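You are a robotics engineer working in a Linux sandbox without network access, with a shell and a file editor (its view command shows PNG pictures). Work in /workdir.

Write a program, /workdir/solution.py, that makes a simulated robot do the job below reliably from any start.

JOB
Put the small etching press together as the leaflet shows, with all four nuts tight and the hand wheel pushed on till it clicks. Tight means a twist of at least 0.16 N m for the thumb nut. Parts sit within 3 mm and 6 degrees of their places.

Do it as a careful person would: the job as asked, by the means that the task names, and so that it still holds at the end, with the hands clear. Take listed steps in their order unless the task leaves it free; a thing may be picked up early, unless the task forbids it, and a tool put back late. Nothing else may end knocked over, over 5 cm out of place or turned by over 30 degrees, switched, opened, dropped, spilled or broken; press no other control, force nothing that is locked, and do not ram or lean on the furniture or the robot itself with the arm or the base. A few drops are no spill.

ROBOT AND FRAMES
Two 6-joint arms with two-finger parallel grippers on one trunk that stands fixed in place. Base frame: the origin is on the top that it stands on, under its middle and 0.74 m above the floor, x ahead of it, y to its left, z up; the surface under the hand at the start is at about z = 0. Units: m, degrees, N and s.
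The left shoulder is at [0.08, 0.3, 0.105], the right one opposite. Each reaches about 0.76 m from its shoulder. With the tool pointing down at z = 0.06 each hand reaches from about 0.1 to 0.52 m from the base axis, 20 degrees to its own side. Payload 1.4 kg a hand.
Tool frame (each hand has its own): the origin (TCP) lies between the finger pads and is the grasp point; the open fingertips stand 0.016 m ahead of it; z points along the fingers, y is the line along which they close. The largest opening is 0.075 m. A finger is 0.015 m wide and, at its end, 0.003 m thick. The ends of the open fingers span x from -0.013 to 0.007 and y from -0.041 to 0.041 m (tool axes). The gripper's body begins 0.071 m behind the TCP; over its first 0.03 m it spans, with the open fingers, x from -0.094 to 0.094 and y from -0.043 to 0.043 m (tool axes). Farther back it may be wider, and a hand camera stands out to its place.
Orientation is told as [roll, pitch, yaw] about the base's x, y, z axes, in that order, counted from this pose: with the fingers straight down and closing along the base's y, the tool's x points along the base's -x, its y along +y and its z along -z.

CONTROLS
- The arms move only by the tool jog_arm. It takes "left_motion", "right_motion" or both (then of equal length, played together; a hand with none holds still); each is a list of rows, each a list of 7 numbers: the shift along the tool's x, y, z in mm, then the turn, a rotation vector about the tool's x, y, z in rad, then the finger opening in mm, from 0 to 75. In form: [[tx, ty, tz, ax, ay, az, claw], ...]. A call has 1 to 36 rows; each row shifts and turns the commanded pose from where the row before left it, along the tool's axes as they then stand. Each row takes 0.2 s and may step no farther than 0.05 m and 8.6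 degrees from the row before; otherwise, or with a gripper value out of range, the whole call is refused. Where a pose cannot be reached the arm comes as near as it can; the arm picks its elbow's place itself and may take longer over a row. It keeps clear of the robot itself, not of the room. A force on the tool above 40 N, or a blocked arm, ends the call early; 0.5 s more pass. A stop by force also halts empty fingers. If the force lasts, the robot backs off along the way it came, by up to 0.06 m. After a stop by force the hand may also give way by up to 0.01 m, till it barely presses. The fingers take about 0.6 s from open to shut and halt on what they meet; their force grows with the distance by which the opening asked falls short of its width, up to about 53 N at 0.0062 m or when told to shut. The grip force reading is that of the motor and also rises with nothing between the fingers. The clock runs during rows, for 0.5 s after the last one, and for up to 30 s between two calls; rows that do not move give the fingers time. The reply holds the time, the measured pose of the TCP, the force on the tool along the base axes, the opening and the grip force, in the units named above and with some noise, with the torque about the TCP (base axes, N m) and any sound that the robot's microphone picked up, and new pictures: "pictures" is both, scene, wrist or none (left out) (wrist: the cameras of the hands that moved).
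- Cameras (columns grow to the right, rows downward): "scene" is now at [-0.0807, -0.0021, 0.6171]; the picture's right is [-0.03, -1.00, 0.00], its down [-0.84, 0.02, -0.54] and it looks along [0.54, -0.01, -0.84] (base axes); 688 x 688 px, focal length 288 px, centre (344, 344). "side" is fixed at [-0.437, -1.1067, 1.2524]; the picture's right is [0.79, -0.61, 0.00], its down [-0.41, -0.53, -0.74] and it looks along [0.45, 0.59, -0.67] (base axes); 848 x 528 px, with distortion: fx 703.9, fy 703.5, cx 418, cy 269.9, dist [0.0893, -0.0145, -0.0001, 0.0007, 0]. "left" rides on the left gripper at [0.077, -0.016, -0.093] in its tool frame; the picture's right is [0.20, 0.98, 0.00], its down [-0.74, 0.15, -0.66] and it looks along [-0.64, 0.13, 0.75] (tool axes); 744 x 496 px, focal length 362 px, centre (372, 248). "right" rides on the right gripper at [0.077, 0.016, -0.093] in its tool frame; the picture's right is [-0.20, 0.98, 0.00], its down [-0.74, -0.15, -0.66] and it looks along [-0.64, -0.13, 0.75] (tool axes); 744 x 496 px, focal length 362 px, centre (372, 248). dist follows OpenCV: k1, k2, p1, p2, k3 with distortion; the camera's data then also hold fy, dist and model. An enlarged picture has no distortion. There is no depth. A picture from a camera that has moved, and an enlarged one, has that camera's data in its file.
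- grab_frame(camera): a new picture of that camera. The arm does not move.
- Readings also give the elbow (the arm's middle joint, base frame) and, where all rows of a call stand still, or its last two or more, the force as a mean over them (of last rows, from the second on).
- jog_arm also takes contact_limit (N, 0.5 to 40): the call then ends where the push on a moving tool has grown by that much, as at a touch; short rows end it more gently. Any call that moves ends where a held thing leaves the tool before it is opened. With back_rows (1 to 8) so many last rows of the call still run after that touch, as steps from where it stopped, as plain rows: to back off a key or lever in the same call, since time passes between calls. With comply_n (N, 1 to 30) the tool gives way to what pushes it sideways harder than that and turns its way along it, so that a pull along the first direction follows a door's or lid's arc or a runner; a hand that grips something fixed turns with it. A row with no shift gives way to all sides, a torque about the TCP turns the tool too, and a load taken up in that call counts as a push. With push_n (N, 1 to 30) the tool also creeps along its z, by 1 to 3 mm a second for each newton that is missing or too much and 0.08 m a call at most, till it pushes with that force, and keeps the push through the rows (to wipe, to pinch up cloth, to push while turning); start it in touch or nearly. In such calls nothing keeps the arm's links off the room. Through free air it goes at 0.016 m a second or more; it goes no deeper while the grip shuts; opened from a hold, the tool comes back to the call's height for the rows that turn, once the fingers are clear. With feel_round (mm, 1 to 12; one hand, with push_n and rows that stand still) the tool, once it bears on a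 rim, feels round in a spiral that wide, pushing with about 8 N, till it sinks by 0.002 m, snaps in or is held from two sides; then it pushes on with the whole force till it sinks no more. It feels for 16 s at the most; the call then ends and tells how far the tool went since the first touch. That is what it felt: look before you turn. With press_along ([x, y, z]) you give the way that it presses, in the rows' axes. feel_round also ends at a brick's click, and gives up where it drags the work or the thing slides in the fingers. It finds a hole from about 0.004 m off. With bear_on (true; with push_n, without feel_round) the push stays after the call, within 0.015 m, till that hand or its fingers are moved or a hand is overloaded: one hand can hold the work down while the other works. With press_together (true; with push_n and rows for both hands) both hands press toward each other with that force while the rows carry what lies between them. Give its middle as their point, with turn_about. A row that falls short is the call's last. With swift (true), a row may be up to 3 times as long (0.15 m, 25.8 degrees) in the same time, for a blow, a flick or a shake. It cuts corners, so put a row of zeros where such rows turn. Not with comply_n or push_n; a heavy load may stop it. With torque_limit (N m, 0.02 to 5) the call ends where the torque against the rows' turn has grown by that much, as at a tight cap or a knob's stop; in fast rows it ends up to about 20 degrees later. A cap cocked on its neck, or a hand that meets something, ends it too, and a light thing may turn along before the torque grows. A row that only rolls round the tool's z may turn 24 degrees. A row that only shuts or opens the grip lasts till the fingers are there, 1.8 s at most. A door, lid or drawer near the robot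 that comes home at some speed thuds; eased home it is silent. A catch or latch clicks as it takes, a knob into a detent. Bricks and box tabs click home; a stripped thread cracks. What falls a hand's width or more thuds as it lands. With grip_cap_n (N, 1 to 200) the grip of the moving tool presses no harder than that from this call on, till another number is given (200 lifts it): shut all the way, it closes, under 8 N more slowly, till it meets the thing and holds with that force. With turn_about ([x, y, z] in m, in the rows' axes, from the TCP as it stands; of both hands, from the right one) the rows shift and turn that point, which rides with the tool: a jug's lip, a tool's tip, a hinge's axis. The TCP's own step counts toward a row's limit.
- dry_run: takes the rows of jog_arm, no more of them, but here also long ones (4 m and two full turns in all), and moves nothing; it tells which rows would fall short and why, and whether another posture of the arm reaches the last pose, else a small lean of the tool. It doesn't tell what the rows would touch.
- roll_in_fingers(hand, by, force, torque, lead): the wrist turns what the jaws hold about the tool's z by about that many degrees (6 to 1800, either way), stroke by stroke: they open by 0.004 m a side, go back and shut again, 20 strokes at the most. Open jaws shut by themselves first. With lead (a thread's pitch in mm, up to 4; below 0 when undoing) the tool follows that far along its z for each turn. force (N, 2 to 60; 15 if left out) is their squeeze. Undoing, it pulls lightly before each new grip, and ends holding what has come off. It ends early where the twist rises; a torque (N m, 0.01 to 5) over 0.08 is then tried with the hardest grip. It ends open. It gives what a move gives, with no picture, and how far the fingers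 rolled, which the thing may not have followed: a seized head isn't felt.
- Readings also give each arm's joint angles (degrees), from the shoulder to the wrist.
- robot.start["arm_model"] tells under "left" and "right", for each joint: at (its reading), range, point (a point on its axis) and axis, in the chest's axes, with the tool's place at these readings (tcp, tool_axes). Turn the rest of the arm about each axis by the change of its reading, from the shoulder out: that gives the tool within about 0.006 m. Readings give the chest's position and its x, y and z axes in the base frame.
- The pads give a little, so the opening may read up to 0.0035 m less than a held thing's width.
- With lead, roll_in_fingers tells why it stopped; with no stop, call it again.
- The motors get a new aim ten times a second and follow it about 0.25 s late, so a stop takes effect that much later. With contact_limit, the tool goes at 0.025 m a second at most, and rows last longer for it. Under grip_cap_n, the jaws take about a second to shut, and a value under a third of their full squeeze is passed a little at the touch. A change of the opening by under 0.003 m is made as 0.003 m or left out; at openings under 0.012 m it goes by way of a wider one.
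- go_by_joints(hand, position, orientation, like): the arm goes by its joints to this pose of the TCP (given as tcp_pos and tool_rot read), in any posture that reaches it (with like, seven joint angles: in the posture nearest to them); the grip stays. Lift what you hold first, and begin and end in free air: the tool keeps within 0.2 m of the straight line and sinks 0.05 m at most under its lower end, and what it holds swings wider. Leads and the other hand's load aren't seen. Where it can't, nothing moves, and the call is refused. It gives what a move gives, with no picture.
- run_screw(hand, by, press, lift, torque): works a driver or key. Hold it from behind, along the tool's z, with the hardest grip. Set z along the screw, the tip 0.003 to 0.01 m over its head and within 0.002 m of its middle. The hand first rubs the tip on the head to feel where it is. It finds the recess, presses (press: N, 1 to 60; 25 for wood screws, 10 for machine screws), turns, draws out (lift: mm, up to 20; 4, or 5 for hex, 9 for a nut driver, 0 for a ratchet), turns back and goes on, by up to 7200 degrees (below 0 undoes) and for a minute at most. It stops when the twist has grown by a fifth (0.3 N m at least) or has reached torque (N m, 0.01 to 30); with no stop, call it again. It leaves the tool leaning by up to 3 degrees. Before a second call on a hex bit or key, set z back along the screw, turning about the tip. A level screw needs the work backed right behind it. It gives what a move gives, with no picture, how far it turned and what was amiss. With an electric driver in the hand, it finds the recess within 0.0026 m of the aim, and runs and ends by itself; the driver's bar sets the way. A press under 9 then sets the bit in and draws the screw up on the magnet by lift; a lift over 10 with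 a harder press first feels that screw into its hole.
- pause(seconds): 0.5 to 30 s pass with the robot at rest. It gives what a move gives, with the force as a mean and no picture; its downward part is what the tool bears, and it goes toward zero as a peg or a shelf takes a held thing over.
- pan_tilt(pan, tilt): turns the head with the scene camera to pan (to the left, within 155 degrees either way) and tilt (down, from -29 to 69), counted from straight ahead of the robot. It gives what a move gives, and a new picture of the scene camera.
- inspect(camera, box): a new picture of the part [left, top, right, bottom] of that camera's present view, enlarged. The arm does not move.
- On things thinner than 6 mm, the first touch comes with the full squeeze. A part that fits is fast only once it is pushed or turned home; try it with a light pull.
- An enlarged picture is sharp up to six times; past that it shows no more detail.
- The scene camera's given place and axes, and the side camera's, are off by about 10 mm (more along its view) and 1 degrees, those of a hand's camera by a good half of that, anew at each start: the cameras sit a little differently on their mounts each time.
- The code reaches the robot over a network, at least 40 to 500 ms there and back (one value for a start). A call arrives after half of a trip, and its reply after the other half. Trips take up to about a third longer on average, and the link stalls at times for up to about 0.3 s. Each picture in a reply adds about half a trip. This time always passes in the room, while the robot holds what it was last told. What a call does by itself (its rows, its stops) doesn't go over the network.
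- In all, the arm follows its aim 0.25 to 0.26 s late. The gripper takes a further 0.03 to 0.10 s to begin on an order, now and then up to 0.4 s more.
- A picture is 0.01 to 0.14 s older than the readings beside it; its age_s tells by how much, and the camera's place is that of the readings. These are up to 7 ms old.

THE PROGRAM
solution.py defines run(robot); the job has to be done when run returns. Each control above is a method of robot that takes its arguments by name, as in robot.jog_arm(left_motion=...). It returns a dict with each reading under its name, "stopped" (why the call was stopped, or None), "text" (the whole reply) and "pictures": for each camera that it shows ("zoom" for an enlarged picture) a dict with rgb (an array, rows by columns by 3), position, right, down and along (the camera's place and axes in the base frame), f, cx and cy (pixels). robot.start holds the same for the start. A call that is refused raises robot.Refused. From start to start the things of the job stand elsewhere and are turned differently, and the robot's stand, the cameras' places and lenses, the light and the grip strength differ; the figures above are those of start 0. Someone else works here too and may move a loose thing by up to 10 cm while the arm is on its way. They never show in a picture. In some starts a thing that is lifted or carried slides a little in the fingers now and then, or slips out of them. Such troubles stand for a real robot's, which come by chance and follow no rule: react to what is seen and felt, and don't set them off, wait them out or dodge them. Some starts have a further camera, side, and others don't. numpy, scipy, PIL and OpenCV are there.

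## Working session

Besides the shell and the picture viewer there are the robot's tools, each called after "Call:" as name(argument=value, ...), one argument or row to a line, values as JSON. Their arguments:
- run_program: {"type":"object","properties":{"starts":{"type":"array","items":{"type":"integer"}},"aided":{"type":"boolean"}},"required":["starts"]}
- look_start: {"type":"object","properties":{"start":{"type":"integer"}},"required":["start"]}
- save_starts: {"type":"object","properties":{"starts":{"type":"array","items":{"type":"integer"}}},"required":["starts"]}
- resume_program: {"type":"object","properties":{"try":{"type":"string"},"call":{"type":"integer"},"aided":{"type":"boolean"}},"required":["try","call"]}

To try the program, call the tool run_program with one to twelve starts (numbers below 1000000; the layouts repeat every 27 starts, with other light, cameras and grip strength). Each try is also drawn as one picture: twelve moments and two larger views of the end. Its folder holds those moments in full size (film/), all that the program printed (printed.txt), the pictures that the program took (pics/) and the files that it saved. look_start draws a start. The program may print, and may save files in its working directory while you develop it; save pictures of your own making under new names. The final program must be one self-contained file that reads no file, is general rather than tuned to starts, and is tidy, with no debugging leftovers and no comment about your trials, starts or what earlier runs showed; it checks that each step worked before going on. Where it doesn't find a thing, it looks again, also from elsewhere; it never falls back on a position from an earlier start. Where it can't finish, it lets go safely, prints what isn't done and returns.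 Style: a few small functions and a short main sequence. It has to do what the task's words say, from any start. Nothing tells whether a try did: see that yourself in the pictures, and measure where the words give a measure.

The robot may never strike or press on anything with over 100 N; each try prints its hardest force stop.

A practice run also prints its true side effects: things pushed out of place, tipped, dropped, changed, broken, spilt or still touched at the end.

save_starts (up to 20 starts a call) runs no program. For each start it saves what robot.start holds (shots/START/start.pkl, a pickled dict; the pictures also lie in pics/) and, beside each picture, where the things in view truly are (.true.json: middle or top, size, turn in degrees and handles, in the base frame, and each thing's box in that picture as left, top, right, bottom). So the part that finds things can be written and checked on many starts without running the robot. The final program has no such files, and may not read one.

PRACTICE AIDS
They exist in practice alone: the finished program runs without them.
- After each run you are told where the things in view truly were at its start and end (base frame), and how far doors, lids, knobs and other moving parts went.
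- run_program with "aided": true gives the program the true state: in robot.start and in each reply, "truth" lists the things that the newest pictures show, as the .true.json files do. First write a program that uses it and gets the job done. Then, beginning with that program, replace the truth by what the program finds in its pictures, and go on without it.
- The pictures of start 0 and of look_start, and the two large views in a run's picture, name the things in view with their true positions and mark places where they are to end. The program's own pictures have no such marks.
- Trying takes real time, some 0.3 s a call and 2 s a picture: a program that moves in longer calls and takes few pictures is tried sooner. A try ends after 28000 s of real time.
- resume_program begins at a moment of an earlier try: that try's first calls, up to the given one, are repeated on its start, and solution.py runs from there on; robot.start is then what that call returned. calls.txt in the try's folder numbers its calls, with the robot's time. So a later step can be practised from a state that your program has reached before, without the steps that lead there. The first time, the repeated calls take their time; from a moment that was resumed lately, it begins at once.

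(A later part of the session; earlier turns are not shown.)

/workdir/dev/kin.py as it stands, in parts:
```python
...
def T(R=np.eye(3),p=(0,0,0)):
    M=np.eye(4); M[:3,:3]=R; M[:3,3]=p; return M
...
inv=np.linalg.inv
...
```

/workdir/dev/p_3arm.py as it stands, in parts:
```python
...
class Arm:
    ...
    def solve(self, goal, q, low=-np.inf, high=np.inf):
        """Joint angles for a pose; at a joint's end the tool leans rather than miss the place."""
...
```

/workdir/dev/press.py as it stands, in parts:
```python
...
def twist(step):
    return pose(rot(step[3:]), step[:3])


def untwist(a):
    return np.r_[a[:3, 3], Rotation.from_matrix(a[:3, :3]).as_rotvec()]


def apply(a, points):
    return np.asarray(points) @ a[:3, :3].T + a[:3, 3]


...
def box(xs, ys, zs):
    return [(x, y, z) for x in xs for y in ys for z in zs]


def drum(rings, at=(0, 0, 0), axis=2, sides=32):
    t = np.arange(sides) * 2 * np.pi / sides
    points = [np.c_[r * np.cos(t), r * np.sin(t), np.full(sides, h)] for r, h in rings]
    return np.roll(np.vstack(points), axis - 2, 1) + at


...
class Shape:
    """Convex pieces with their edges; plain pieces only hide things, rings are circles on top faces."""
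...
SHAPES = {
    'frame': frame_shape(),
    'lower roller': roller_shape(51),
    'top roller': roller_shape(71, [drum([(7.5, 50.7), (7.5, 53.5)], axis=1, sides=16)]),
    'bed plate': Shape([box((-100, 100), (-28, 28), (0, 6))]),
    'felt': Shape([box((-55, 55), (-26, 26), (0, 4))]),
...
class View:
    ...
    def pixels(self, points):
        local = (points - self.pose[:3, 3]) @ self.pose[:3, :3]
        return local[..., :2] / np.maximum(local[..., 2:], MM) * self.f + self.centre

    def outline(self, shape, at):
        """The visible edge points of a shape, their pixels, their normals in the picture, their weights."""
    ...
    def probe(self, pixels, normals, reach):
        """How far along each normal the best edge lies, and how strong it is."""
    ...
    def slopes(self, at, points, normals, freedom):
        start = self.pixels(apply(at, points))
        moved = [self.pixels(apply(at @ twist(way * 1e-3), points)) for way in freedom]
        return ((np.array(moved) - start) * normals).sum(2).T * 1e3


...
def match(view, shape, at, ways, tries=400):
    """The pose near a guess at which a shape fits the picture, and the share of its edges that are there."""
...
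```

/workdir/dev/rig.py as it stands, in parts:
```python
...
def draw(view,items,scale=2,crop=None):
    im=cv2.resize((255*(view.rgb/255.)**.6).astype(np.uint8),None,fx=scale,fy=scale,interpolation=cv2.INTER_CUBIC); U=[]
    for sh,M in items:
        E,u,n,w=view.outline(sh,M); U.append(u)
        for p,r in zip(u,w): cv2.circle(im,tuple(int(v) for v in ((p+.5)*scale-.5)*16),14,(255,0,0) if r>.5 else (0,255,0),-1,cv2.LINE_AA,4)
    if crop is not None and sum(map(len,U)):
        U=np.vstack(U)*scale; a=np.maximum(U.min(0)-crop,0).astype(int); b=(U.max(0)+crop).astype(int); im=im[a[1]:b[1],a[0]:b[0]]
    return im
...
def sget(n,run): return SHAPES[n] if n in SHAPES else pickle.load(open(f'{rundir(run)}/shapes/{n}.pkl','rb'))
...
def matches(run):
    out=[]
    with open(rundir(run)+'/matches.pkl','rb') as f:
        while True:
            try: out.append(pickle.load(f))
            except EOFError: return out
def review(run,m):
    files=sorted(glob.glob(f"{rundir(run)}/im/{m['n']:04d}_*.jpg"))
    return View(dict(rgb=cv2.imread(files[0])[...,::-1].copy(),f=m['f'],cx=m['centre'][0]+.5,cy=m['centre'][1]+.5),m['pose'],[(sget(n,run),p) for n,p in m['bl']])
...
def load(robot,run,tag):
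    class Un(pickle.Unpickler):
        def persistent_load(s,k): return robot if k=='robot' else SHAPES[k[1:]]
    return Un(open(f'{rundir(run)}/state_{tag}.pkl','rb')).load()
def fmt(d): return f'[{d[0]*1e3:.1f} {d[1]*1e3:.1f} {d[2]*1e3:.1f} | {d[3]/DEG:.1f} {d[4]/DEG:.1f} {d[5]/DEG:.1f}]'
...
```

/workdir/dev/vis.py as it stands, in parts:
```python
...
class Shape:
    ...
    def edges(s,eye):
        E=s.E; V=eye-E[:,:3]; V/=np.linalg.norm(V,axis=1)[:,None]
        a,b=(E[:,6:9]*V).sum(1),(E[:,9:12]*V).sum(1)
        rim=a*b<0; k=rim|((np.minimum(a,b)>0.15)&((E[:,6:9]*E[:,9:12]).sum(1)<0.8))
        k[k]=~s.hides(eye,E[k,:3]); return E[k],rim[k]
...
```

View /tmp/m.png

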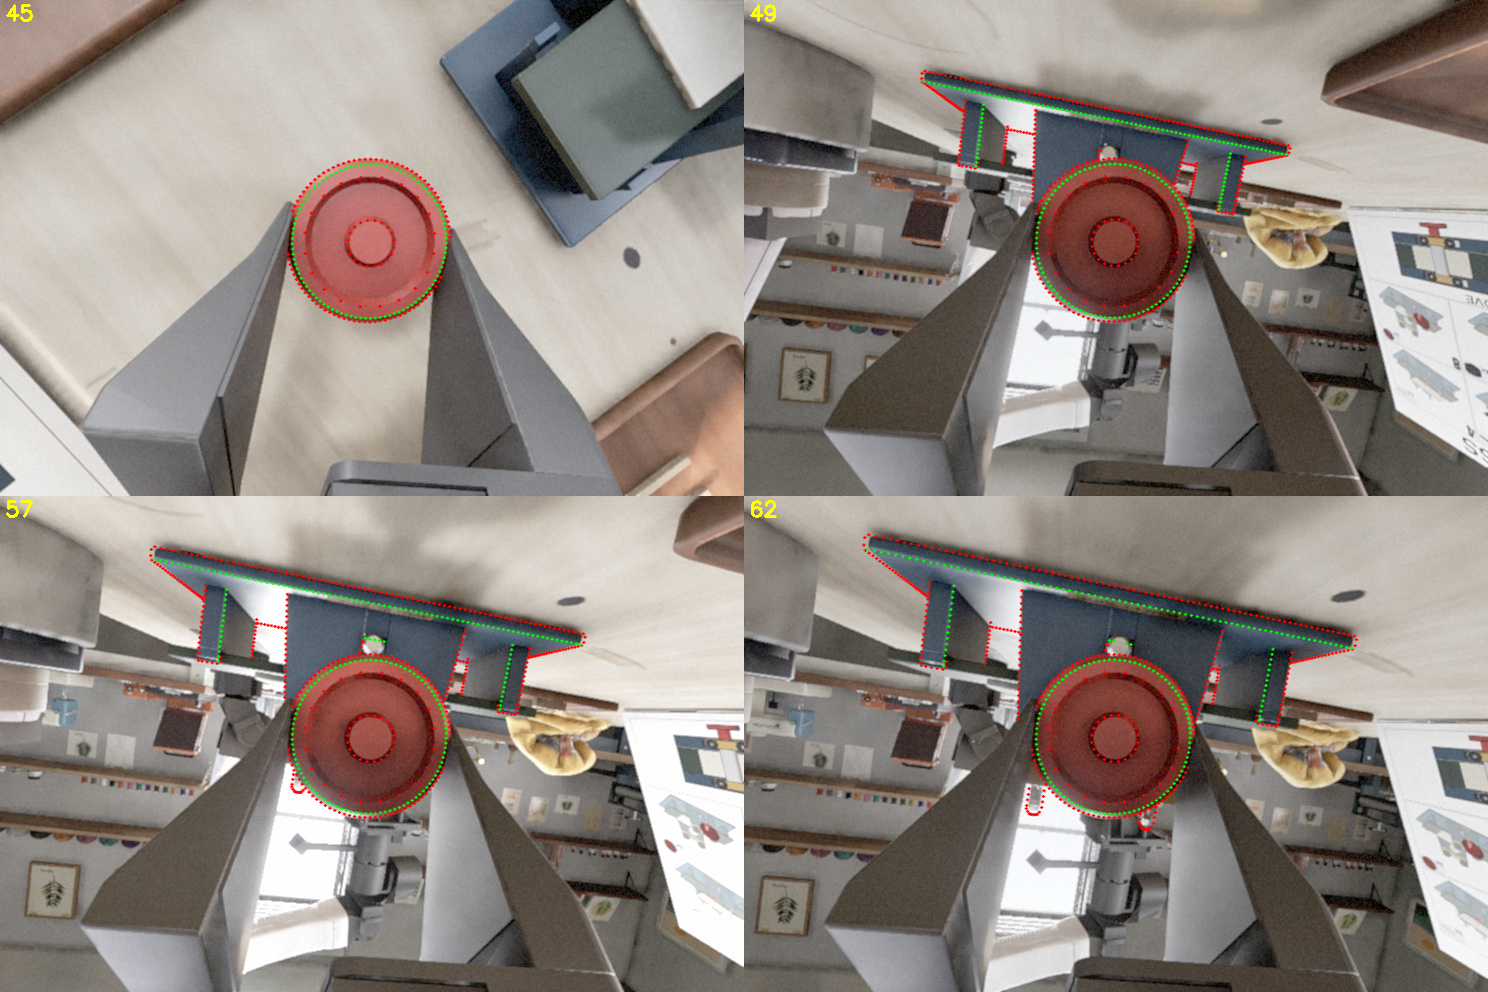

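```bash
cd /workdir/dev; cat > w1.py <<'E'
from rig import *; from plot import grid
M=matches(23)
for n in (49,57,62,77):
    ms=[m for m in M if m['n']==n]; v=review(23,ms[-1])
    W=ms[0]['out'][0]; F=ms[1]['out'][0]; C=ms[1]['pose']
    print(n,'wheel in frame',fmt(untwist(inv(F)@W)),'cam in frame',(inv(F)@C)[:3,3].round(4),'frame',fmt(untwist(F)),'axis',(inv(F)@W)[:3,2].round(3))
    print('  wheel in cam',fmt(untwist(inv(C)@W)))
ms=[m for m in M if m['n']==62]; v=review(23,ms[-1]); v.blockers=[]
im=draw(v,[(SHAPES['frame'],ms[1]['out'][0]),(SHAPES['hand wheel'],ms[0]['out'][0])],3)
cv2.imwrite('/tmp/m.png',im[100:1150,300:1950,::-1])
E
python3 w1.py
```

```text
49 wheel in frame [2.2 107.9 62.5 | -70.9 -70.4 -68.3] cam in frame [-0.0108  0.2564  0.0484] frame [190.2 -21.5 -2.6 | 1.1 0.8 2.5] axis [ 0.003  0.999 -0.033]
  wheel in cam [-3.1 -4.8 149.6 | 116.1 136.5 13.1]
57 wheel in frame [-0.1 76.2 62.0 | -69.2 -69.6 -68.9] cam in frame [-0.0133  0.2249  0.0512] frame [190.9 -23.8 0.6 | 1.3 0.2 1.7] axis [-0.006  1.    -0.004]
  wheel in cam [-2.9 -5.0 149.5 | -116.2 -136.5 -13.0]
62 wheel in frame [0.6 54.8 58.0 | -68.5 -69.2 -68.9] cam in frame [-0.0132  0.2036  0.0508] frame [192.6 -23.5 0.5 | 1.4 0.0 2.0] axis [-0.012  1.     0.007]
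  wheel in cam [-2.9 -4.6 149.4 | 116.4 136.5 12.0]
77 wheel in frame [-0.2 55.0 58.3 | -68.4 -68.6 -68.4] cam in frame [-0.0135  0.2039  0.0513] frame [192.0 -23.7 0.4 | 1.4 0.0 1.8] axis [-0.016  1.     0.012]
  wheel in cam [-2.7 -4.7 149.5 | -116.5 -136.3 -11.7]
```

View /tmp/m.png

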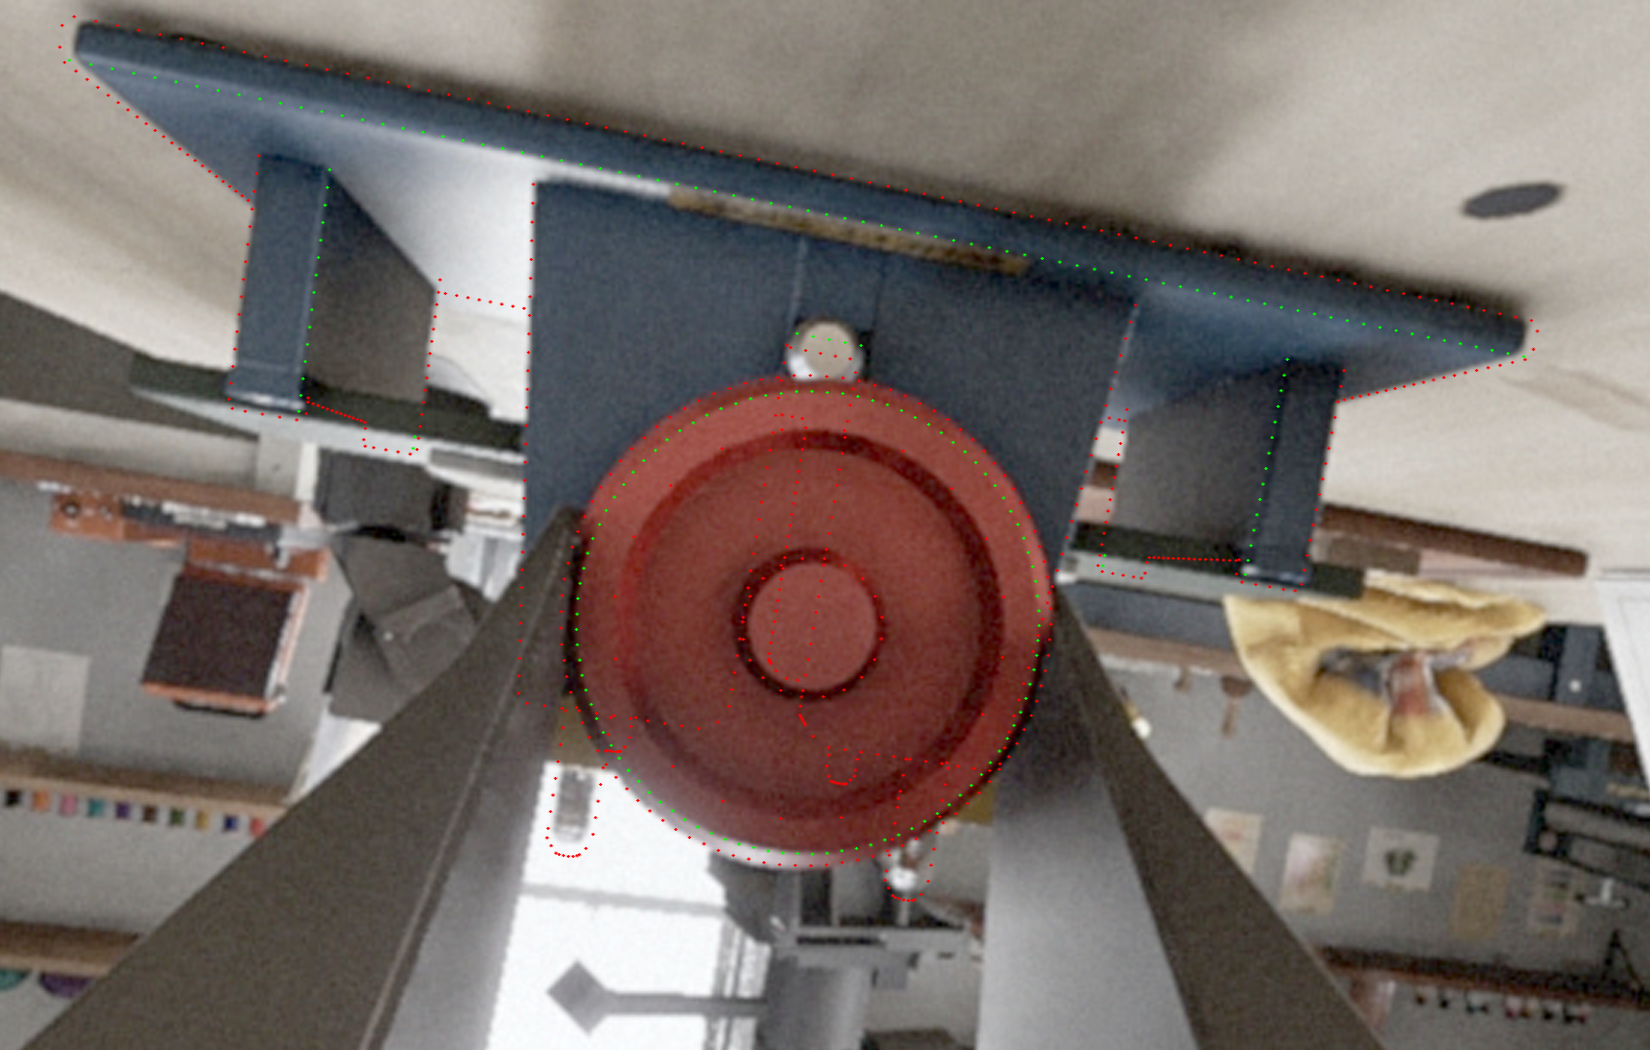

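```bash
cd /workdir/dev; cat pfit.py; cat f4.py | head -40; python3 - <<'E'
import json,glob
t=json.load(open(glob.glob('/workdir/shots/3/pics/*scene.true.json')[0]))
for x in (t if isinstance(t,list) else t['things']): print(x)
E
python3 - <<'E'
import sys; sys.path.insert(0,'/workdir/dev')
from rig import *
for run in (10,15,17,20,21,23):
    M=matches(run); print(run,[(m['n'],m['shape'][:7],round(float(m['out'][1]),2)) for m in M if m['shape'].startswith(('frame','shape'))][:60:3])
E
```

```text
from kin import *; from plot import *; from vis import *
def pfit(build,P,free,obs,reaches=(8,6,5,4,3,3,2,2),pprior=(.02,.02,.02,.2,.2,.2),sig=3.,step=2.5,plain=lambda **P:()):
    """obs: list of [view, M, blockers]; joint fit of shape parameters and poses"""
    P=dict(P); P0=dict(P); M0=[o[1] for o in obs]; n=len(free)
    for reach in reaches:
        sh=Shape(build(**P),step,plain(**P)); V=np.vstack([np.array(p,float) for p in build(**P)])/1e3
        dV=[(np.vstack([np.array(p,float) for p in build(**{**P,k:P[k]+.01})])/1e3-V) for k in free]
        H=np.eye(n)/sig**2; b=-np.array([P[k]-P0[k] for k in free])/sig**2; keep=[]; sc=[]
        for o,m0 in zip(obs,M0):
            v,M,bl=o[:3]; pr=o[3] if len(o)>3 else pprior
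            E,u,nn,rim=v.outline(sh,M,bl); d,g=v.probe(u,nn,reach); w=np.clip((g-.15)/.6,0,1)/(1+(d/(.35*reach))**2)**2/(.5*reach)**2
            X=E[:,:3]; ia,ib,t=E[:,13].astype(int),E[:,14].astype(int),E[:,15:16]
            J=np.stack([((v.px(apply(M@twist(e*1e-5),X))-u)*nn).sum(1)/1e-5 for e in np.eye(6)],1)
            G=np.stack([((v.px(apply(M,X+D[ia]*(1-t)+D[ib]*t))-u)*nn).sum(1)/.01 for D in dV],1)
            W=1/np.square(pr); A=inv(J.T@(J*w[:,None])+np.diag(W)); B=J.T@(G*w[:,None]); c=J.T@(w*d)-W*untwist(inv(m0)@M)
            H+=G.T@(G*w[:,None])-B.T@A@B; b+=G.T@(w*d)-B.T@A@c; keep.append((A,B,c)); sc.append(np.mean((np.abs(d)<1.2)&(g>.3)))
        x=np.linalg.solve(H,b)
        for k,dx in zip(free,x): P[k]+=1.3*dx
        for o,(A,B,c) in zip(obs,keep): o[1]=o[1]@twist(1.3*A@(c-B@x))
    print('scores',np.round(sc,2)); print({k:(round(float(P[k]),2)) for k in P})
    return P
def mount(p,h): return inv(read_pose(p['reply'],h))@View(p,np.zeros((4,4,3),np.uint8)).pose
def rough_fingers(p):
    h=p['cam']
    if h not in('left','right'): return []
    w=p['reply'][h+'_width']*500
    return [(Shape([[(x,s*(w+y),z) for x,y,z in box((-12,7),(-1,4),(17,))+box((-45,10),(-1,26),(-52,))+box((-90,12),(-1,26),(-75,))] for s in (1,-1)],50),inv(mount(p,h)))]
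from pfit import *; import f3
GP=dict(xf0=5.5,xf1=7.2,xb0=-6.5,xb1=-27.4,xb2=-55.8,t0=2.76,t1=6.4,t2=19.3,z0=15.5,z1=-12.8,z2=-44.1,g2=2.05,y0=0.)
def hand(w): return Shape(f3.both(w,**GP),1.5,f3.plain(w,**GP))
def fingers(p,v,cache={}):
    h=p['cam']
    if h not in cache:
        q=shots(6)[3 if h=='left' else 15]; M=inv(mount(q,h)); cache[h]=match(View(q,rgb(q)),hand(37.6),M,loose(M,.004,.6))[0]
    return [(hand(p['reply'][h+'_width']*500),cache[h])]
def roller(r,hb,ch,rs,e1,e0,rc,c0,c1,long=False):
    P=[drum([(r-ch,-hb),(r,-hb+ch),(r,hb-ch),(r-ch,hb)],axis=1),drum([(rs,hb),(rs,e1-1),(rs-1,e1)],axis=1,n=16),drum([(rs,-hb),(rs,-e0+1),(rs-1,-e0)],axis=1,n=16)]
    return P+([drum([(rc,-c0),(rc,-c1)],axis=1,n=16)] if long else [])
def bar(hx,hy,h,tx,ty,tz): return [box((-hx,hx),(-hy,hy),(0,h)),box((-tx,tx),(-ty,ty),(-tz,0))]
def nut(r,ch,h,z0,r0): return [drum([(r,z0),(r,h-ch),(r-ch,h)]),drum([(r0,0),(r0,z0)])]
def wheel(r,ch,z0,z1,rh,rb,h): return [drum([(r-ch,z0),(r,z0+ch),(r,z1-ch),(r-ch,z1)]),drum([(rh,0),(rh,z0)]),drum([(rb,z1),(rb,h)])]
if __name__=='__main__':
  S=shots(6); Z=dict(position=[-0.0807,-0.0021,0.6171],right=[-0.0257,-0.9997,0],down=[-0.8398,0.0216,-0.5424],along=[0.5422,-0.014,-0.8401],f=1653.5,cy=452.9,cam='scene')
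  S['L']=dict(Z,cx=1054.9,file='/workdir/runs/001_start0/z_ltray.png'); S['R']=dict(Z,cx=-149.1,file='/workdir/runs/001_start0/z_rtray.png')
  RP=dict(r=14,hb=33,ch=1.5,rs=5,e1=51,e0=51,rc=7.5,c0=50,c1=53); ims=[]
  for name,build,P,free,items in (
    ('low',roller,RP,['r','hb','ch','rs'],[(n,T(eul(0,0,-93),[.325,.25,.019])) for n in ('L',3,5,7)]),
    ('top',lambda **P:roller(**P,long=True),dict(RP,e0=70),['hb','ch','rs','e1','e0','rc','c0','c1'],[(n,T(eul(0,0,-93),[.3295,.3245,.019])) for n in ('L',3,5,7)]),
    ('bar',bar,dict(hx=37,hy=8,h=10,tx=5,ty=6,tz=9),['hy','h','tx','ty'],[(n,T(eul(0,0,-90),[.375,-.17,.016])) for n in ('R',25,27,29,30)]),
    ('nut',nut,dict(r=11.5,ch=.3,h=14,z0=3,r0=7),['r','z0','ch'],[('R',T(p=[.466,-.269,.005])),(15,T(p=[.355,-.453,0])),(15,T(p=[.475,-.396,0])),(18,T(p=[.355,-.453,0]))]),
    ('wheel',wheel,dict(r=28,ch=1.5,z0=18,z1=28,rh=10,rb=8,h=29),['ch','z0','z1','rh','rb'],[(n,T(p=[.259,-.312,.005])) for n in ('R',18,20,21)])):
    obs=[]; sh=Shape(build(**P),1.5)
    for n,W in items:
        v=View(S[n],rgb(S[n])); bl=fingers(S[n],v) if n not in('L','R') else []; M=inv(v.pose)@W
        M,c=match(v,sh,M,loose(M,.008,2 if bl else .8),bl,1500); obs.append([v,M,bl,(.01,.01,.01,.03,.03,.03)])
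    print(name); P=pfit(build,P,free,obs,(5,4,4,3,3,2,2),step=1.5); sh=Shape(build(**P),1.5)
    for o in obs[:4]:
        u=o[0].outline(sh,o[1])[1]; ims.append(draw(o[0],[(sh,o[1])],min(420/np.ptp(u[:,0]),230/np.ptp(u[:,1]),7),20,o[2]))
  grid(ims,4)
{'name': 'press frame', 'centre': [0.38, 0.016, 0.05], 'size': [0.2, 0.11, 0.1], 'yaw': -17.0, 'tilt': 0, 'foot_top_z': [0.0, 0.1], 'box': [262, 338, 327, 417]}
{'name': 'lower roller', 'centre': [0.324, 0.181, 0.019], 'size': [0.028, 0.028, 0.102], 'yaw': -91.0, 'tilt': 90, 'foot_top_z': [0.005, 0.033], 'box': [214, 383, 230, 425]}
{'name': 'bed plate', 'centre': [0.445, 0.249, 0.016], 'size': [0.2, 0.056, 0.006], 'yaw': -91.0, 'tilt': 0, 'foot_top_z': [0.013, 0.019], 'box': [150, 350, 241, 379]}
{'name': 'felt pad', 'centre': [0.295, -0.24, 0.015], 'size': [0.11, 0.052, 0.004], 'yaw': -90.0, 'tilt': 0, 'foot_top_z': [0.013, 0.017], 'box': [386, 377, 439, 403]}
{'name': 'top roller', 'centre': [0.316, 0.256, 0.019], 'size': [0.028, 0.028, 0.121], 'yaw': -91.0, 'tilt': 90, 'foot_top_z': [0.005, 0.033], 'box': [176, 387, 196, 439]}
{'name': 'bearing bar', 'centre': [0.375, -0.22, 0.016], 'size': [0.074, 0.016, 0.019], 'yaw': -90.0, 'tilt': 0, 'foot_top_z': [0.007, 0.026], 'box': [379, 356, 411, 367]}
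{'name': 'bearing bar', 'centre': [0.44, -0.22, 0.016], 'size': [0.074, 0.016, 0.019], 'yaw': -90.0, 'tilt': 0, 'foot_top_z': [0.007, 0.026], 'box': [373, 337, 403, 347]}
{'name': 'thumb nut', 'centre': [0.239, -0.479, 0.007], 'size': [0.023, 0.023, 0.014], 'yaw': 70.0, 'tilt': 0, 'foot_top_z': [0.0, 0.014]}
{'name': 'thumb nut', 'centre': [0.359, -0.416, 0.009], 'size': [0.023, 0.023, 0.014], 'yaw': -20.0, 'tilt': 32, 'foot_top_z': [-0.005, 0.023], 'box': [468, 355, 478, 365]}
{'name': 'thumb nut', 'centre': [0.226, -0.4, 0.007], 'size': [0.023, 0.023, 0.014], 'yaw': -119.0, 'tilt': 0, 'foot_top_z': [0.0, 0.014]}
{'name': 'thumb nut', 'centre': [0.362, -0.301, 0.012], 'size': [0.023, 0.023, 0.014], 'yaw': -78.0, 'tilt': 0, 'foot_top_z': [0.005, 0.019], 'box': [423, 359, 433, 369]}
{'name': 'hand wheel', 'centre': [0.3, -0.36, 0.02], 'size': [0.056, 0.056, 0.029], 'yaw': -90.0, 'tilt': 0, 'foot_top_z': [0.005, 0.034], 'box': [450, 367, 476, 389]}
{'name': 'roller tray', 'centre': [0.37, 0.25, 0.007], 'size': [0.255, 0.25, 0.013], 'yaw': -91.0, 'tilt': 0, 'foot_top_z': [0.0, 0.013], 'box': [117, 345, 253, 454]}
{'name': 'fittings tray', 'centre': [0.365, -0.28, 0.008], 'size': [0.255, 0.25, 0.016], 'yaw': -90.0, 'tilt': 0, 'foot_top_z': [0.0, 0.016], 'box': [358, 324, 486, 419]}
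{'name': 'yellow t-shirt', 'centre': [0.603, -0.421, 0.032], 'corners': [[0.702, -0.465, 0.002], [0.532, -0.321, 0.004], [0.502, -0.37, 0.004], [0.65, -0.538, 0.008]], 'top_z': 0.111, 'own_corners': [[0.524, -0.425, 0.001], [0.596, -0.417, 0.001], [0.652, -0.519, 0.001], [0.548, -0.344, 0.001]], 'lies_open': 0.21, 'neck': [0.687, -0.443, 0.005], 'box': [412, 268, 473, 323]}
{'name': 'fern print tea towel', 'centre': [0.614, 0.422, 0.029], 'corners': [[0.698, 0.409, 0.003], [0.674, 0.516, 0.001], [0.506, 0.454, 0.001], [0.615, 0.302, 0.001]], 'top_z': 0.107, 'own_corners': [[0.506, 0.454, 0.001], [0.582, 0.358, 0.001], [0.649, 0.361, 0.001], [0.599, 0.512, 0.001]], 'lies_open': 0.22, 'box': [101, 298, 188, 359]}
10 [(3, 'shape0', 0.92), (12, 'frame', 0.73), (60, 'frame', 0.77), (85, 'frame', 0.86), (109, 'frame', 0.84), (119, 'frame', 0.82), (131, 'frame', 0.84), (165, 'shape10', 0.92), (172, 'shape10', 0.77), (184, 'shape10', 0.75), (210, 'shape14', 0.77), (218, 'shape14', 0.75), (232, 'shape14', 0.81), (254, 'shape16', 0.75), (266, 'shape16', 0.77), (284, 'shape16', 0.67), (305, 'shape19', 0.79), (317, 'shape19', 0.79), (332, 'shape19', 0.73), (350, 'shape21', 0.79)]
15 [(18, 'shape2', 0.84), (24, 'shape2', 0.81), (46, 'shape4', 0.84), (52, 'shape4', 0.81), (59, 'shape4', 0.69)]
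17 [(17, 'shape2', 0.82), (23, 'shape2', 0.84), (29, 'shape2', 0.85), (35, 'shape2', 0.8)]
20 [(3, 'shape1', 0.84), (9, 'shape1', 0.82), (14, 'shape1', 0.86)]
21 [(6, 'shape1', 0.77), (18, 'shape1', 0.71), (33, 'shape1', 0.66), (48, 'shape1', 0.69), (63, 'shape1', 0.65)]
23 [(49, 'shape3', 0.85), (55, 'shape3', 0.72), (64, 'shape3', 0.77), (70, 'shape3', 0.72), (79, 'shape3', 0.75), (88, 'shape3', 0.71), (94, 'shape3', 0.75), (100, 'shape3', 0.75), (106, 'shape3', 0.73), (115, 'shape3', 0.75), (121, 'shape3', 0.76), (127, 'shape3', 0.77), (133, 'shape3', 0.74), (140, 'shape3', 0.75), (146, 'shape3', 0.73), (152, 'shape3', 0.76), (159, 'shape3', 0.76), (165, 'shape3', 0.74), (171, 'shape3', 0.76), (177, 'shape3', 0.74)]
```

```bash
cd /workdir/dev; cat > bfit.py <<'E'
from rig import *
from scipy.spatial import cKDTree
def bfit(build,P0,free,obs,reaches=(6,5,4,4,3,3,2,2),sig=3.,prior=(.02,.02,.02,.2,.2,.2)):
    P=dict(P0); n=len(free); M0=[o[1] for o in obs]
    for reach in reaches:
        sh=build(**P); D=[build(**{**P,k:P[k]+.02}) for k in free]; T=[cKDTree(d.edges[:,:3]) for d in D]
        H=np.eye(n)/sig**2; b=-np.array([P[k]-P0[k] for k in free])/sig**2; keep=[]; sc=[]
        for o,m0 in zip(obs,M0):
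            v,M,extra=o[:3]; s=copy.copy(sh); s.planes=sh.planes+extra
            X,u,nn,wt=v.outline(s,M); d,g=v.probe(u,nn,reach); w=np.clip((g-.15)/.6,0,1)/(1+(d/(.35*reach))**2)**2/(.5*reach)**2
            J=v.slopes(M,X,nn,np.eye(6)*.01)*100; G=[]
            for dd,t in zip(D,T):
                dist,i=t.query(X); Y=np.where(dist[:,None]<.1e-3,dd.edges[i,:3],X); G.append(((v.pixels(apply(M,Y))-u)*nn).sum(1)/.02)
            G=np.array(G).T
            W=1/np.square(o[3] if len(o)>3 else prior); A=inv(J.T@(J*w[:,None])+np.diag(W)); B=J.T@(G*w[:,None]); c=J.T@(w*d)-W*untwist(inv(m0)@M)
            H+=G.T@(G*w[:,None])-B.T@A@B; b+=G.T@(w*d)-B.T@A@c; keep.append((A,B,c)); sc.append(np.average((np.abs(d)<1.2)&(g>.25),weights=wt))
        x=np.linalg.solve(H,b)
        for k,dx in zip(free,x): P[k]+=1.3*dx
        for o,(A,B,c) in zip(obs,keep): o[1]=o[1]@twist(1.3*A@(c-B@x))
    sd=np.sqrt(np.diag(inv(H))); print('scores',np.round(sc,2)); print({k:(round(float(P[k]),2),round(float(s),2)) for k,s in zip(free,sd)})
    return P
E
cat > w2.py <<'E'
from bfit import *; from plot import grid
def fr(bx=100,by=55,z0=0,z1=5.2,s0=74.7,s1=84.6,sy=33.5,sz=38,lz=42.7,ly=30.5,c0=35,c1=46.5,sl=5.8,sb=19.5,xf=43.6,xt=35.5,zt=77.5,ch=2.6,r=3.35,st=100,sx=26,syy=40.8,rc=.5):
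    pieces=[[(a*x,b*y,z) for a in(1,-1) for b in(1,-1) for x,y in((bx,by-rc),(bx-rc,by)) for z in(z0,z1)]]
    for a in (1,-1):
        pieces+=[box((a*s0,a*s1),(-sy,sy),(z1,sz)),box((-sl,sl),(a*c0,a*c1),(z1,sb))]
        for b in (1,-1):
            post=((sl,z1),(xf,z1),(xt,zt),(sl+ch,zt),(sl,zt-ch))
            pieces+=[[(a*x,b*y,z) for y in(c0,c1) for x,z in post],drum([(r,zt),(r,st-2),(r-1.45,st)],(a*sx,b*syy,0),sides=16),box((a*s0,a*s1),(b*ly,b*sy),(sz,lz))]
    return Shape(pieces,step=2.5)
import inspect
P0={k:v.default for k,v in inspect.signature(fr).parameters.items()}
if __name__=='__main__':
    obs=[]; nf=len(SHAPES['frame'].planes)
    for run,ns in ((10,(12,60,85,109,119,131)),(23,(49,57,62,77)),(20,(3,))):
        M=matches(run)
        for n in ns:
            m=[m for m in M if m['n']==n][-1]; obs.append([review(run,m),m['out'][0],sget(m['shape'],run).planes[nf:]])
    old=[o[1] for o in obs]
    P=bfit(fr,P0,[k for k in P0 if k not in('bx','st')],obs,(6,6,5,5,4,4,3,3,2,2))
    for o,m in zip(obs,old): print(fmt(untwist(inv(m)@o[1])), (inv(o[1])@o[0].pose)[:3,3].round(4))
    pickle.dump((P,[o[1] for o in obs]),open('/tmp/w2.pkl','wb'))
    v=obs[8][0]; v.blockers=[]
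    cv2.imwrite('/tmp/m.png',draw(v,[(fr(**P),obs[8][1])],3)[100:1150,300:1950,::-1])
E
time python3 w2.py
```

```text
scores [0.91 0.9  0.9  0.88 0.86 0.89 0.91 0.83 0.83 0.84 0.78]
{'by': (54.54, 0.08), 'z0': (1.26, 0.17), 'z1': (6.68, 0.16), 's0': (75.54, 0.11), 's1': (85.27, 0.12), 'sy': (33.72, 0.07), 'sz': (38.04, 0.12), 'lz': (42.7, 0.12), 'ly': (30.99, 0.09), 'c0': (35.4, 0.06), 'c1': (46.98, 0.08), 'sl': (5.54, 0.03), 'sb': (19.36, 0.2), 'xf': (43.82, 0.08), 'xt': (35.91, 0.07), 'zt': (77.67, 0.07), 'ch': (2.51, 0.07), 'r': (3.19, 0.02), 'sx': (26.18, 0.05), 'syy': (41.19, 0.08), 'rc': (-0.01, 0.19)}
[-0.2 0.1 -0.5 | 0.5 -0.3 0.0] [0.0967 0.0768 0.1557]
[0.1 -0.7 0.1 | -0.8 0.4 0.1] [-0.094  -0.0757  0.1564]
[0.3 -0.1 -1.2 | 0.0 0.3 -0.1] [-0.0609  0.0189  0.2206]
[0.1 -0.8 -1.4 | 0.3 0.1 -0.0] [-0.0137  0.1168  0.1906]
[0.1 -0.6 -1.1 | 0.5 0.2 -0.1] [-0.014   0.1118  0.1598]
[0.1 -0.6 -1.1 | 0.5 0.2 -0.1] [-0.016   0.1124  0.1572]
[0.1 -2.3 -1.2 | -0.8 -0.0 0.1] [-0.0106  0.258   0.0531]
[0.2 -2.4 -1.0 | -1.2 -0.0 0.2] [-0.0128  0.2262  0.0569]
[0.2 -2.1 -1.1 | -1.1 -0.1 0.2] [-0.0126  0.2047  0.0557]
[0.2 -2.2 -1.0 | -1.3 -0.1 0.2] [-0.0128  0.2049  0.0568]
[1.0 0.3 -1.3 | 0.1 0.2 0.0] [-0.1039 -0.0234  0.2069]
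real	0m25.643s
user	0m24.605s
sys	0m0.277s
```

View /tmp/m.png

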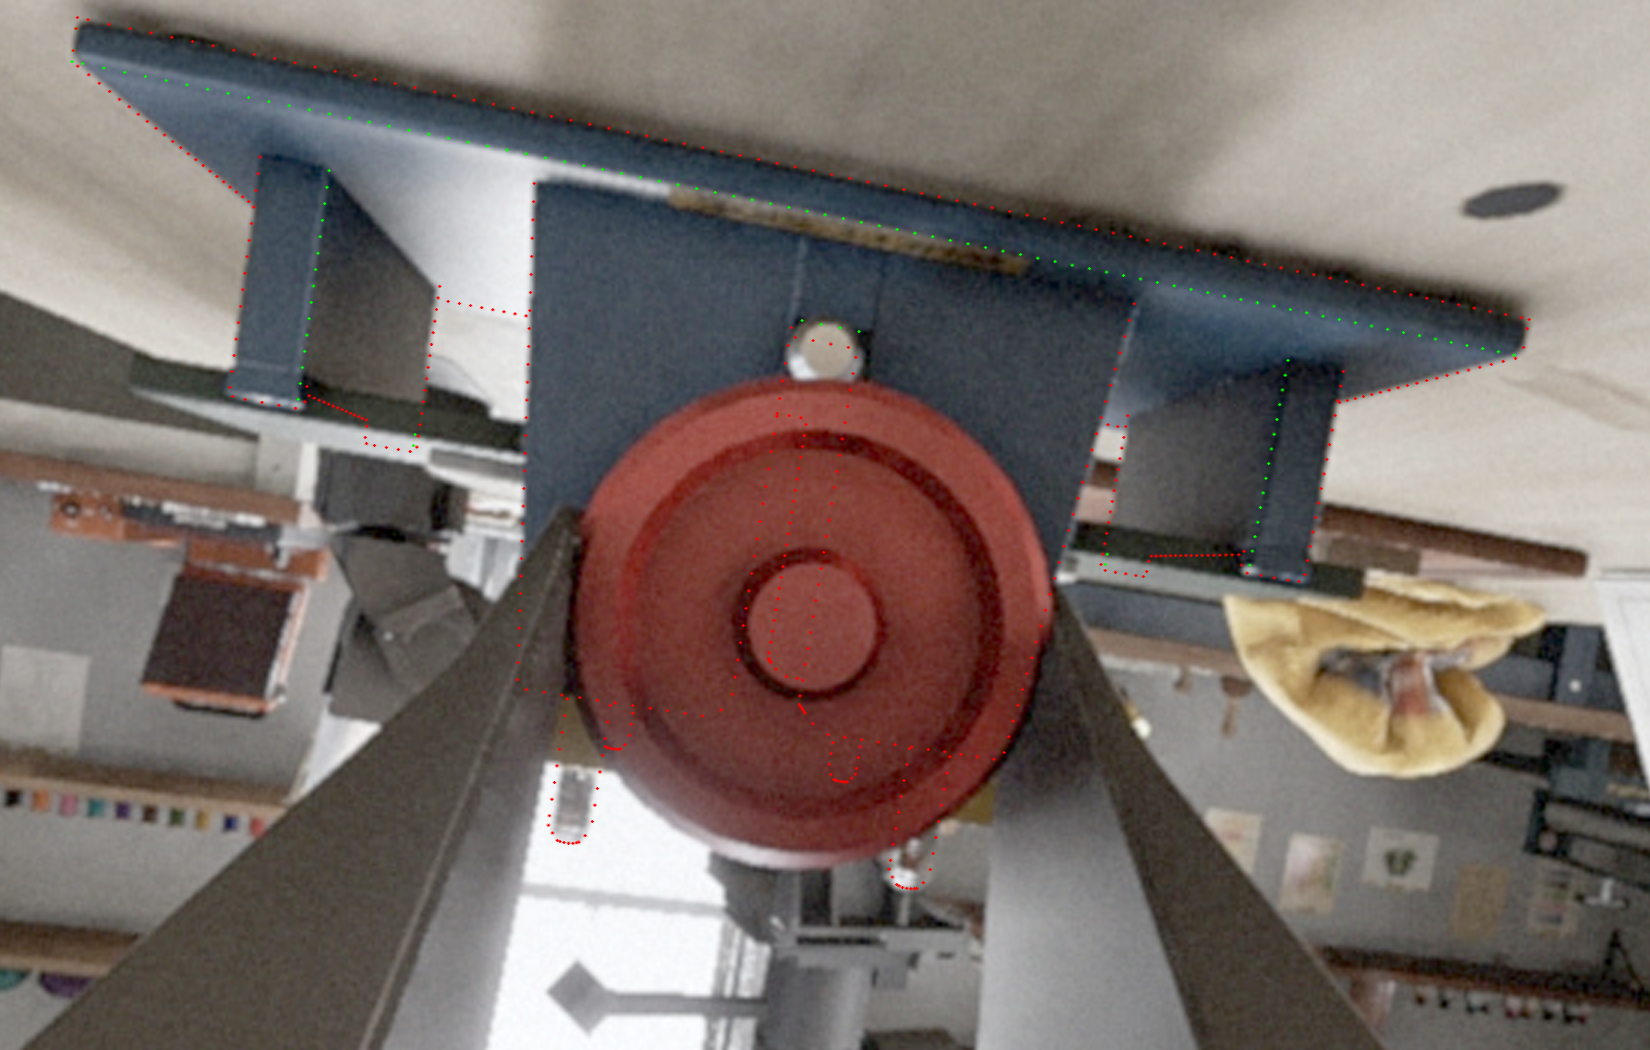

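```bash
cd /workdir/dev; cat > w3.py <<'E'
from w2 import *
obs=[]; nf=len(SHAPES['frame'].planes)
for run,ns in ((10,(12,14,60,85,97,100,109,119,131,165,172,210,254,305,350)),(23,(49,51,57,62,77,79)),(20,(3,)),(15,(18,46)),(17,(17,))):
    M=matches(run)
    for n in ns:
        ms=[m for m in M if m['n']==n and (m['shape']=='frame' or m['shape'].startswith('shape') and len(sget(m['shape'],run).planes)>=nf)]
        if ms: m=ms[-1]; obs.append([review(run,m),m['out'][0],sget(m['shape'],run).planes[nf:]])
old=[o[1] for o in obs]
P1=dict(P0,by=54.3,bx=99.4,z0=1.4,z1=6.7,s0=75,s1=85,sl=5.5,r=3.2,syy=41,c0=35.2,c1=46.8)
P=bfit(fr,P1,[k for k in P0 if k not in('sx','st','rc')],obs,(6,5,4,4,3,3,2,2))
for o,m in zip(obs,old): print(fmt(untwist(inv(m)@o[1])), (inv(o[1])@o[0].pose)[:3,3].round(4))
M=matches(23)
for n in (57,62,77):
    ms=[m for m in M if m['n']==n]; v=review(23,ms[-1]); s=fr(**P); s.planes=s.planes+sget(ms[1]['shape'],23).planes[nf:]
    F,sc=match(v,s,ms[1]['at'],ms[1]['ways']); print(n,sc,fmt(untwist(inv(F)@ms[0]['out'][0])))
E
time python3 w3.py
```

```text
scores [0.82 0.9  0.9  0.88 0.84 0.88 0.89 0.75 0.81 0.79 0.91 0.79 0.88 0.89 0.66 0.67 0.71 0.7  0.82 0.86 0.85 0.83]
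{'bx': (99.64, 0.11), 'by': (54.34, 0.06), 'z0': (1.42, 0.15), 'z1': (6.74, 0.14), 's0': (75.19, 0.08), 's1': (84.88, 0.09), 'sy': (33.54, 0.05), 'sz': (38.16, 0.12), 'lz': (42.92, 0.11), 'ly': (30.79, 0.07), 'c0': (35.15, 0.04), 'c1': (46.85, 0.05), 'sl': (5.57, 0.02), 'sb': (19.6, 0.2), 'xf': (43.6, 0.06), 'xt': (35.68, 0.04), 'zt': (77.57, 0.05), 'ch': (2.67, 0.05), 'r': (3.22, 0.02), 'syy': (41.09, 0.04)}
[0.2 0.2 -0.4 | 0.3 -0.2 -0.1] [0.0956 0.0763 0.1561]
[-0.2 -0.9 0.2 | -0.6 0.3 0.1] [-0.0933 -0.0751  0.1566]
[0.0 0.1 -0.5 | 0.1 0.3 -0.2] [-0.0605  0.0189  0.2199]
[0.0 -0.3 -0.8 | 0.3 0.1 -0.0] [-0.0135  0.116   0.1902]
[0.0 -0.1 -0.7 | 0.4 0.2 -0.1] [-0.0139  0.1111  0.1595]
[0.0 -0.1 -0.7 | 0.4 0.2 -0.1] [-0.0158  0.1117  0.1569]
[0.1 0.1 -0.5 | -0.1 0.2 -0.3] [-0.0344 -0.013   0.2032]
[-0.1 0.0 -0.2 | 0.1 0.3 0.1] [-0.0395 -0.0134  0.1415]
[0.6 -0.0 -1.5 | 0.3 -0.1 0.4] [-0.0263  0.015   0.2122]
[-0.1 -0.4 -0.6 | 0.1 0.1 0.1] [-0.0155  0.1115  0.1639]
[0.2 0.4 -0.2 | 0.3 0.1 0.2] [-0.0884  0.0562  0.1858]
[0.2 0.3 -0.8 | 0.1 0.2 -0.0] [-0.0884 -0.0241  0.1928]
[0.1 -1.1 -1.1 | -0.8 0.0 0.0] [-0.0106  0.2567  0.053 ]
[0.1 -1.2 -1.1 | -0.9 -0.0 0.2] [-0.0131  0.2538  0.0581]
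[0.1 -0.6 -1.2 | 0.6 -0.0 -0.0] [-0.0134  0.226   0.05  ]
[0.1 -0.6 -0.7 | -0.0 -0.0 0.0] [-0.0132  0.2042  0.0516]
[0.0 -0.4 -1.6 | 0.7 0.2 0.0] [-0.0136  0.205   0.0501]
[-0.0 -1.0 -0.6 | -0.3 0.1 0.0] [-0.0079  0.2296  0.0578]
[0.7 0.4 -1.1 | 0.2 0.1 -0.0] [-0.1031 -0.0231  0.207 ]
[0.1 0.4 -0.2 | 0.3 0.1 0.1] [-0.0902  0.0524  0.2095]
[0.1 0.4 -0.7 | 0.2 0.3 -0.1] [-0.091  -0.024   0.2081]
[0.6 0.3 -0.9 | 0.1 0.2 0.0] [-0.102  -0.0256  0.221 ]
57 0.8116591928251121 [0.0 76.5 64.1 | -68.8 -69.1 -69.3]
62 0.8225609756097563 [0.8 55.3 59.9 | -68.4 -68.8 -69.1]
77 0.8036585365853659 [-0.1 55.5 60.2 | -68.4 -68.3 -68.6]
real	0m21.624s
user	0m21.754s
sys	0m0.424s
```

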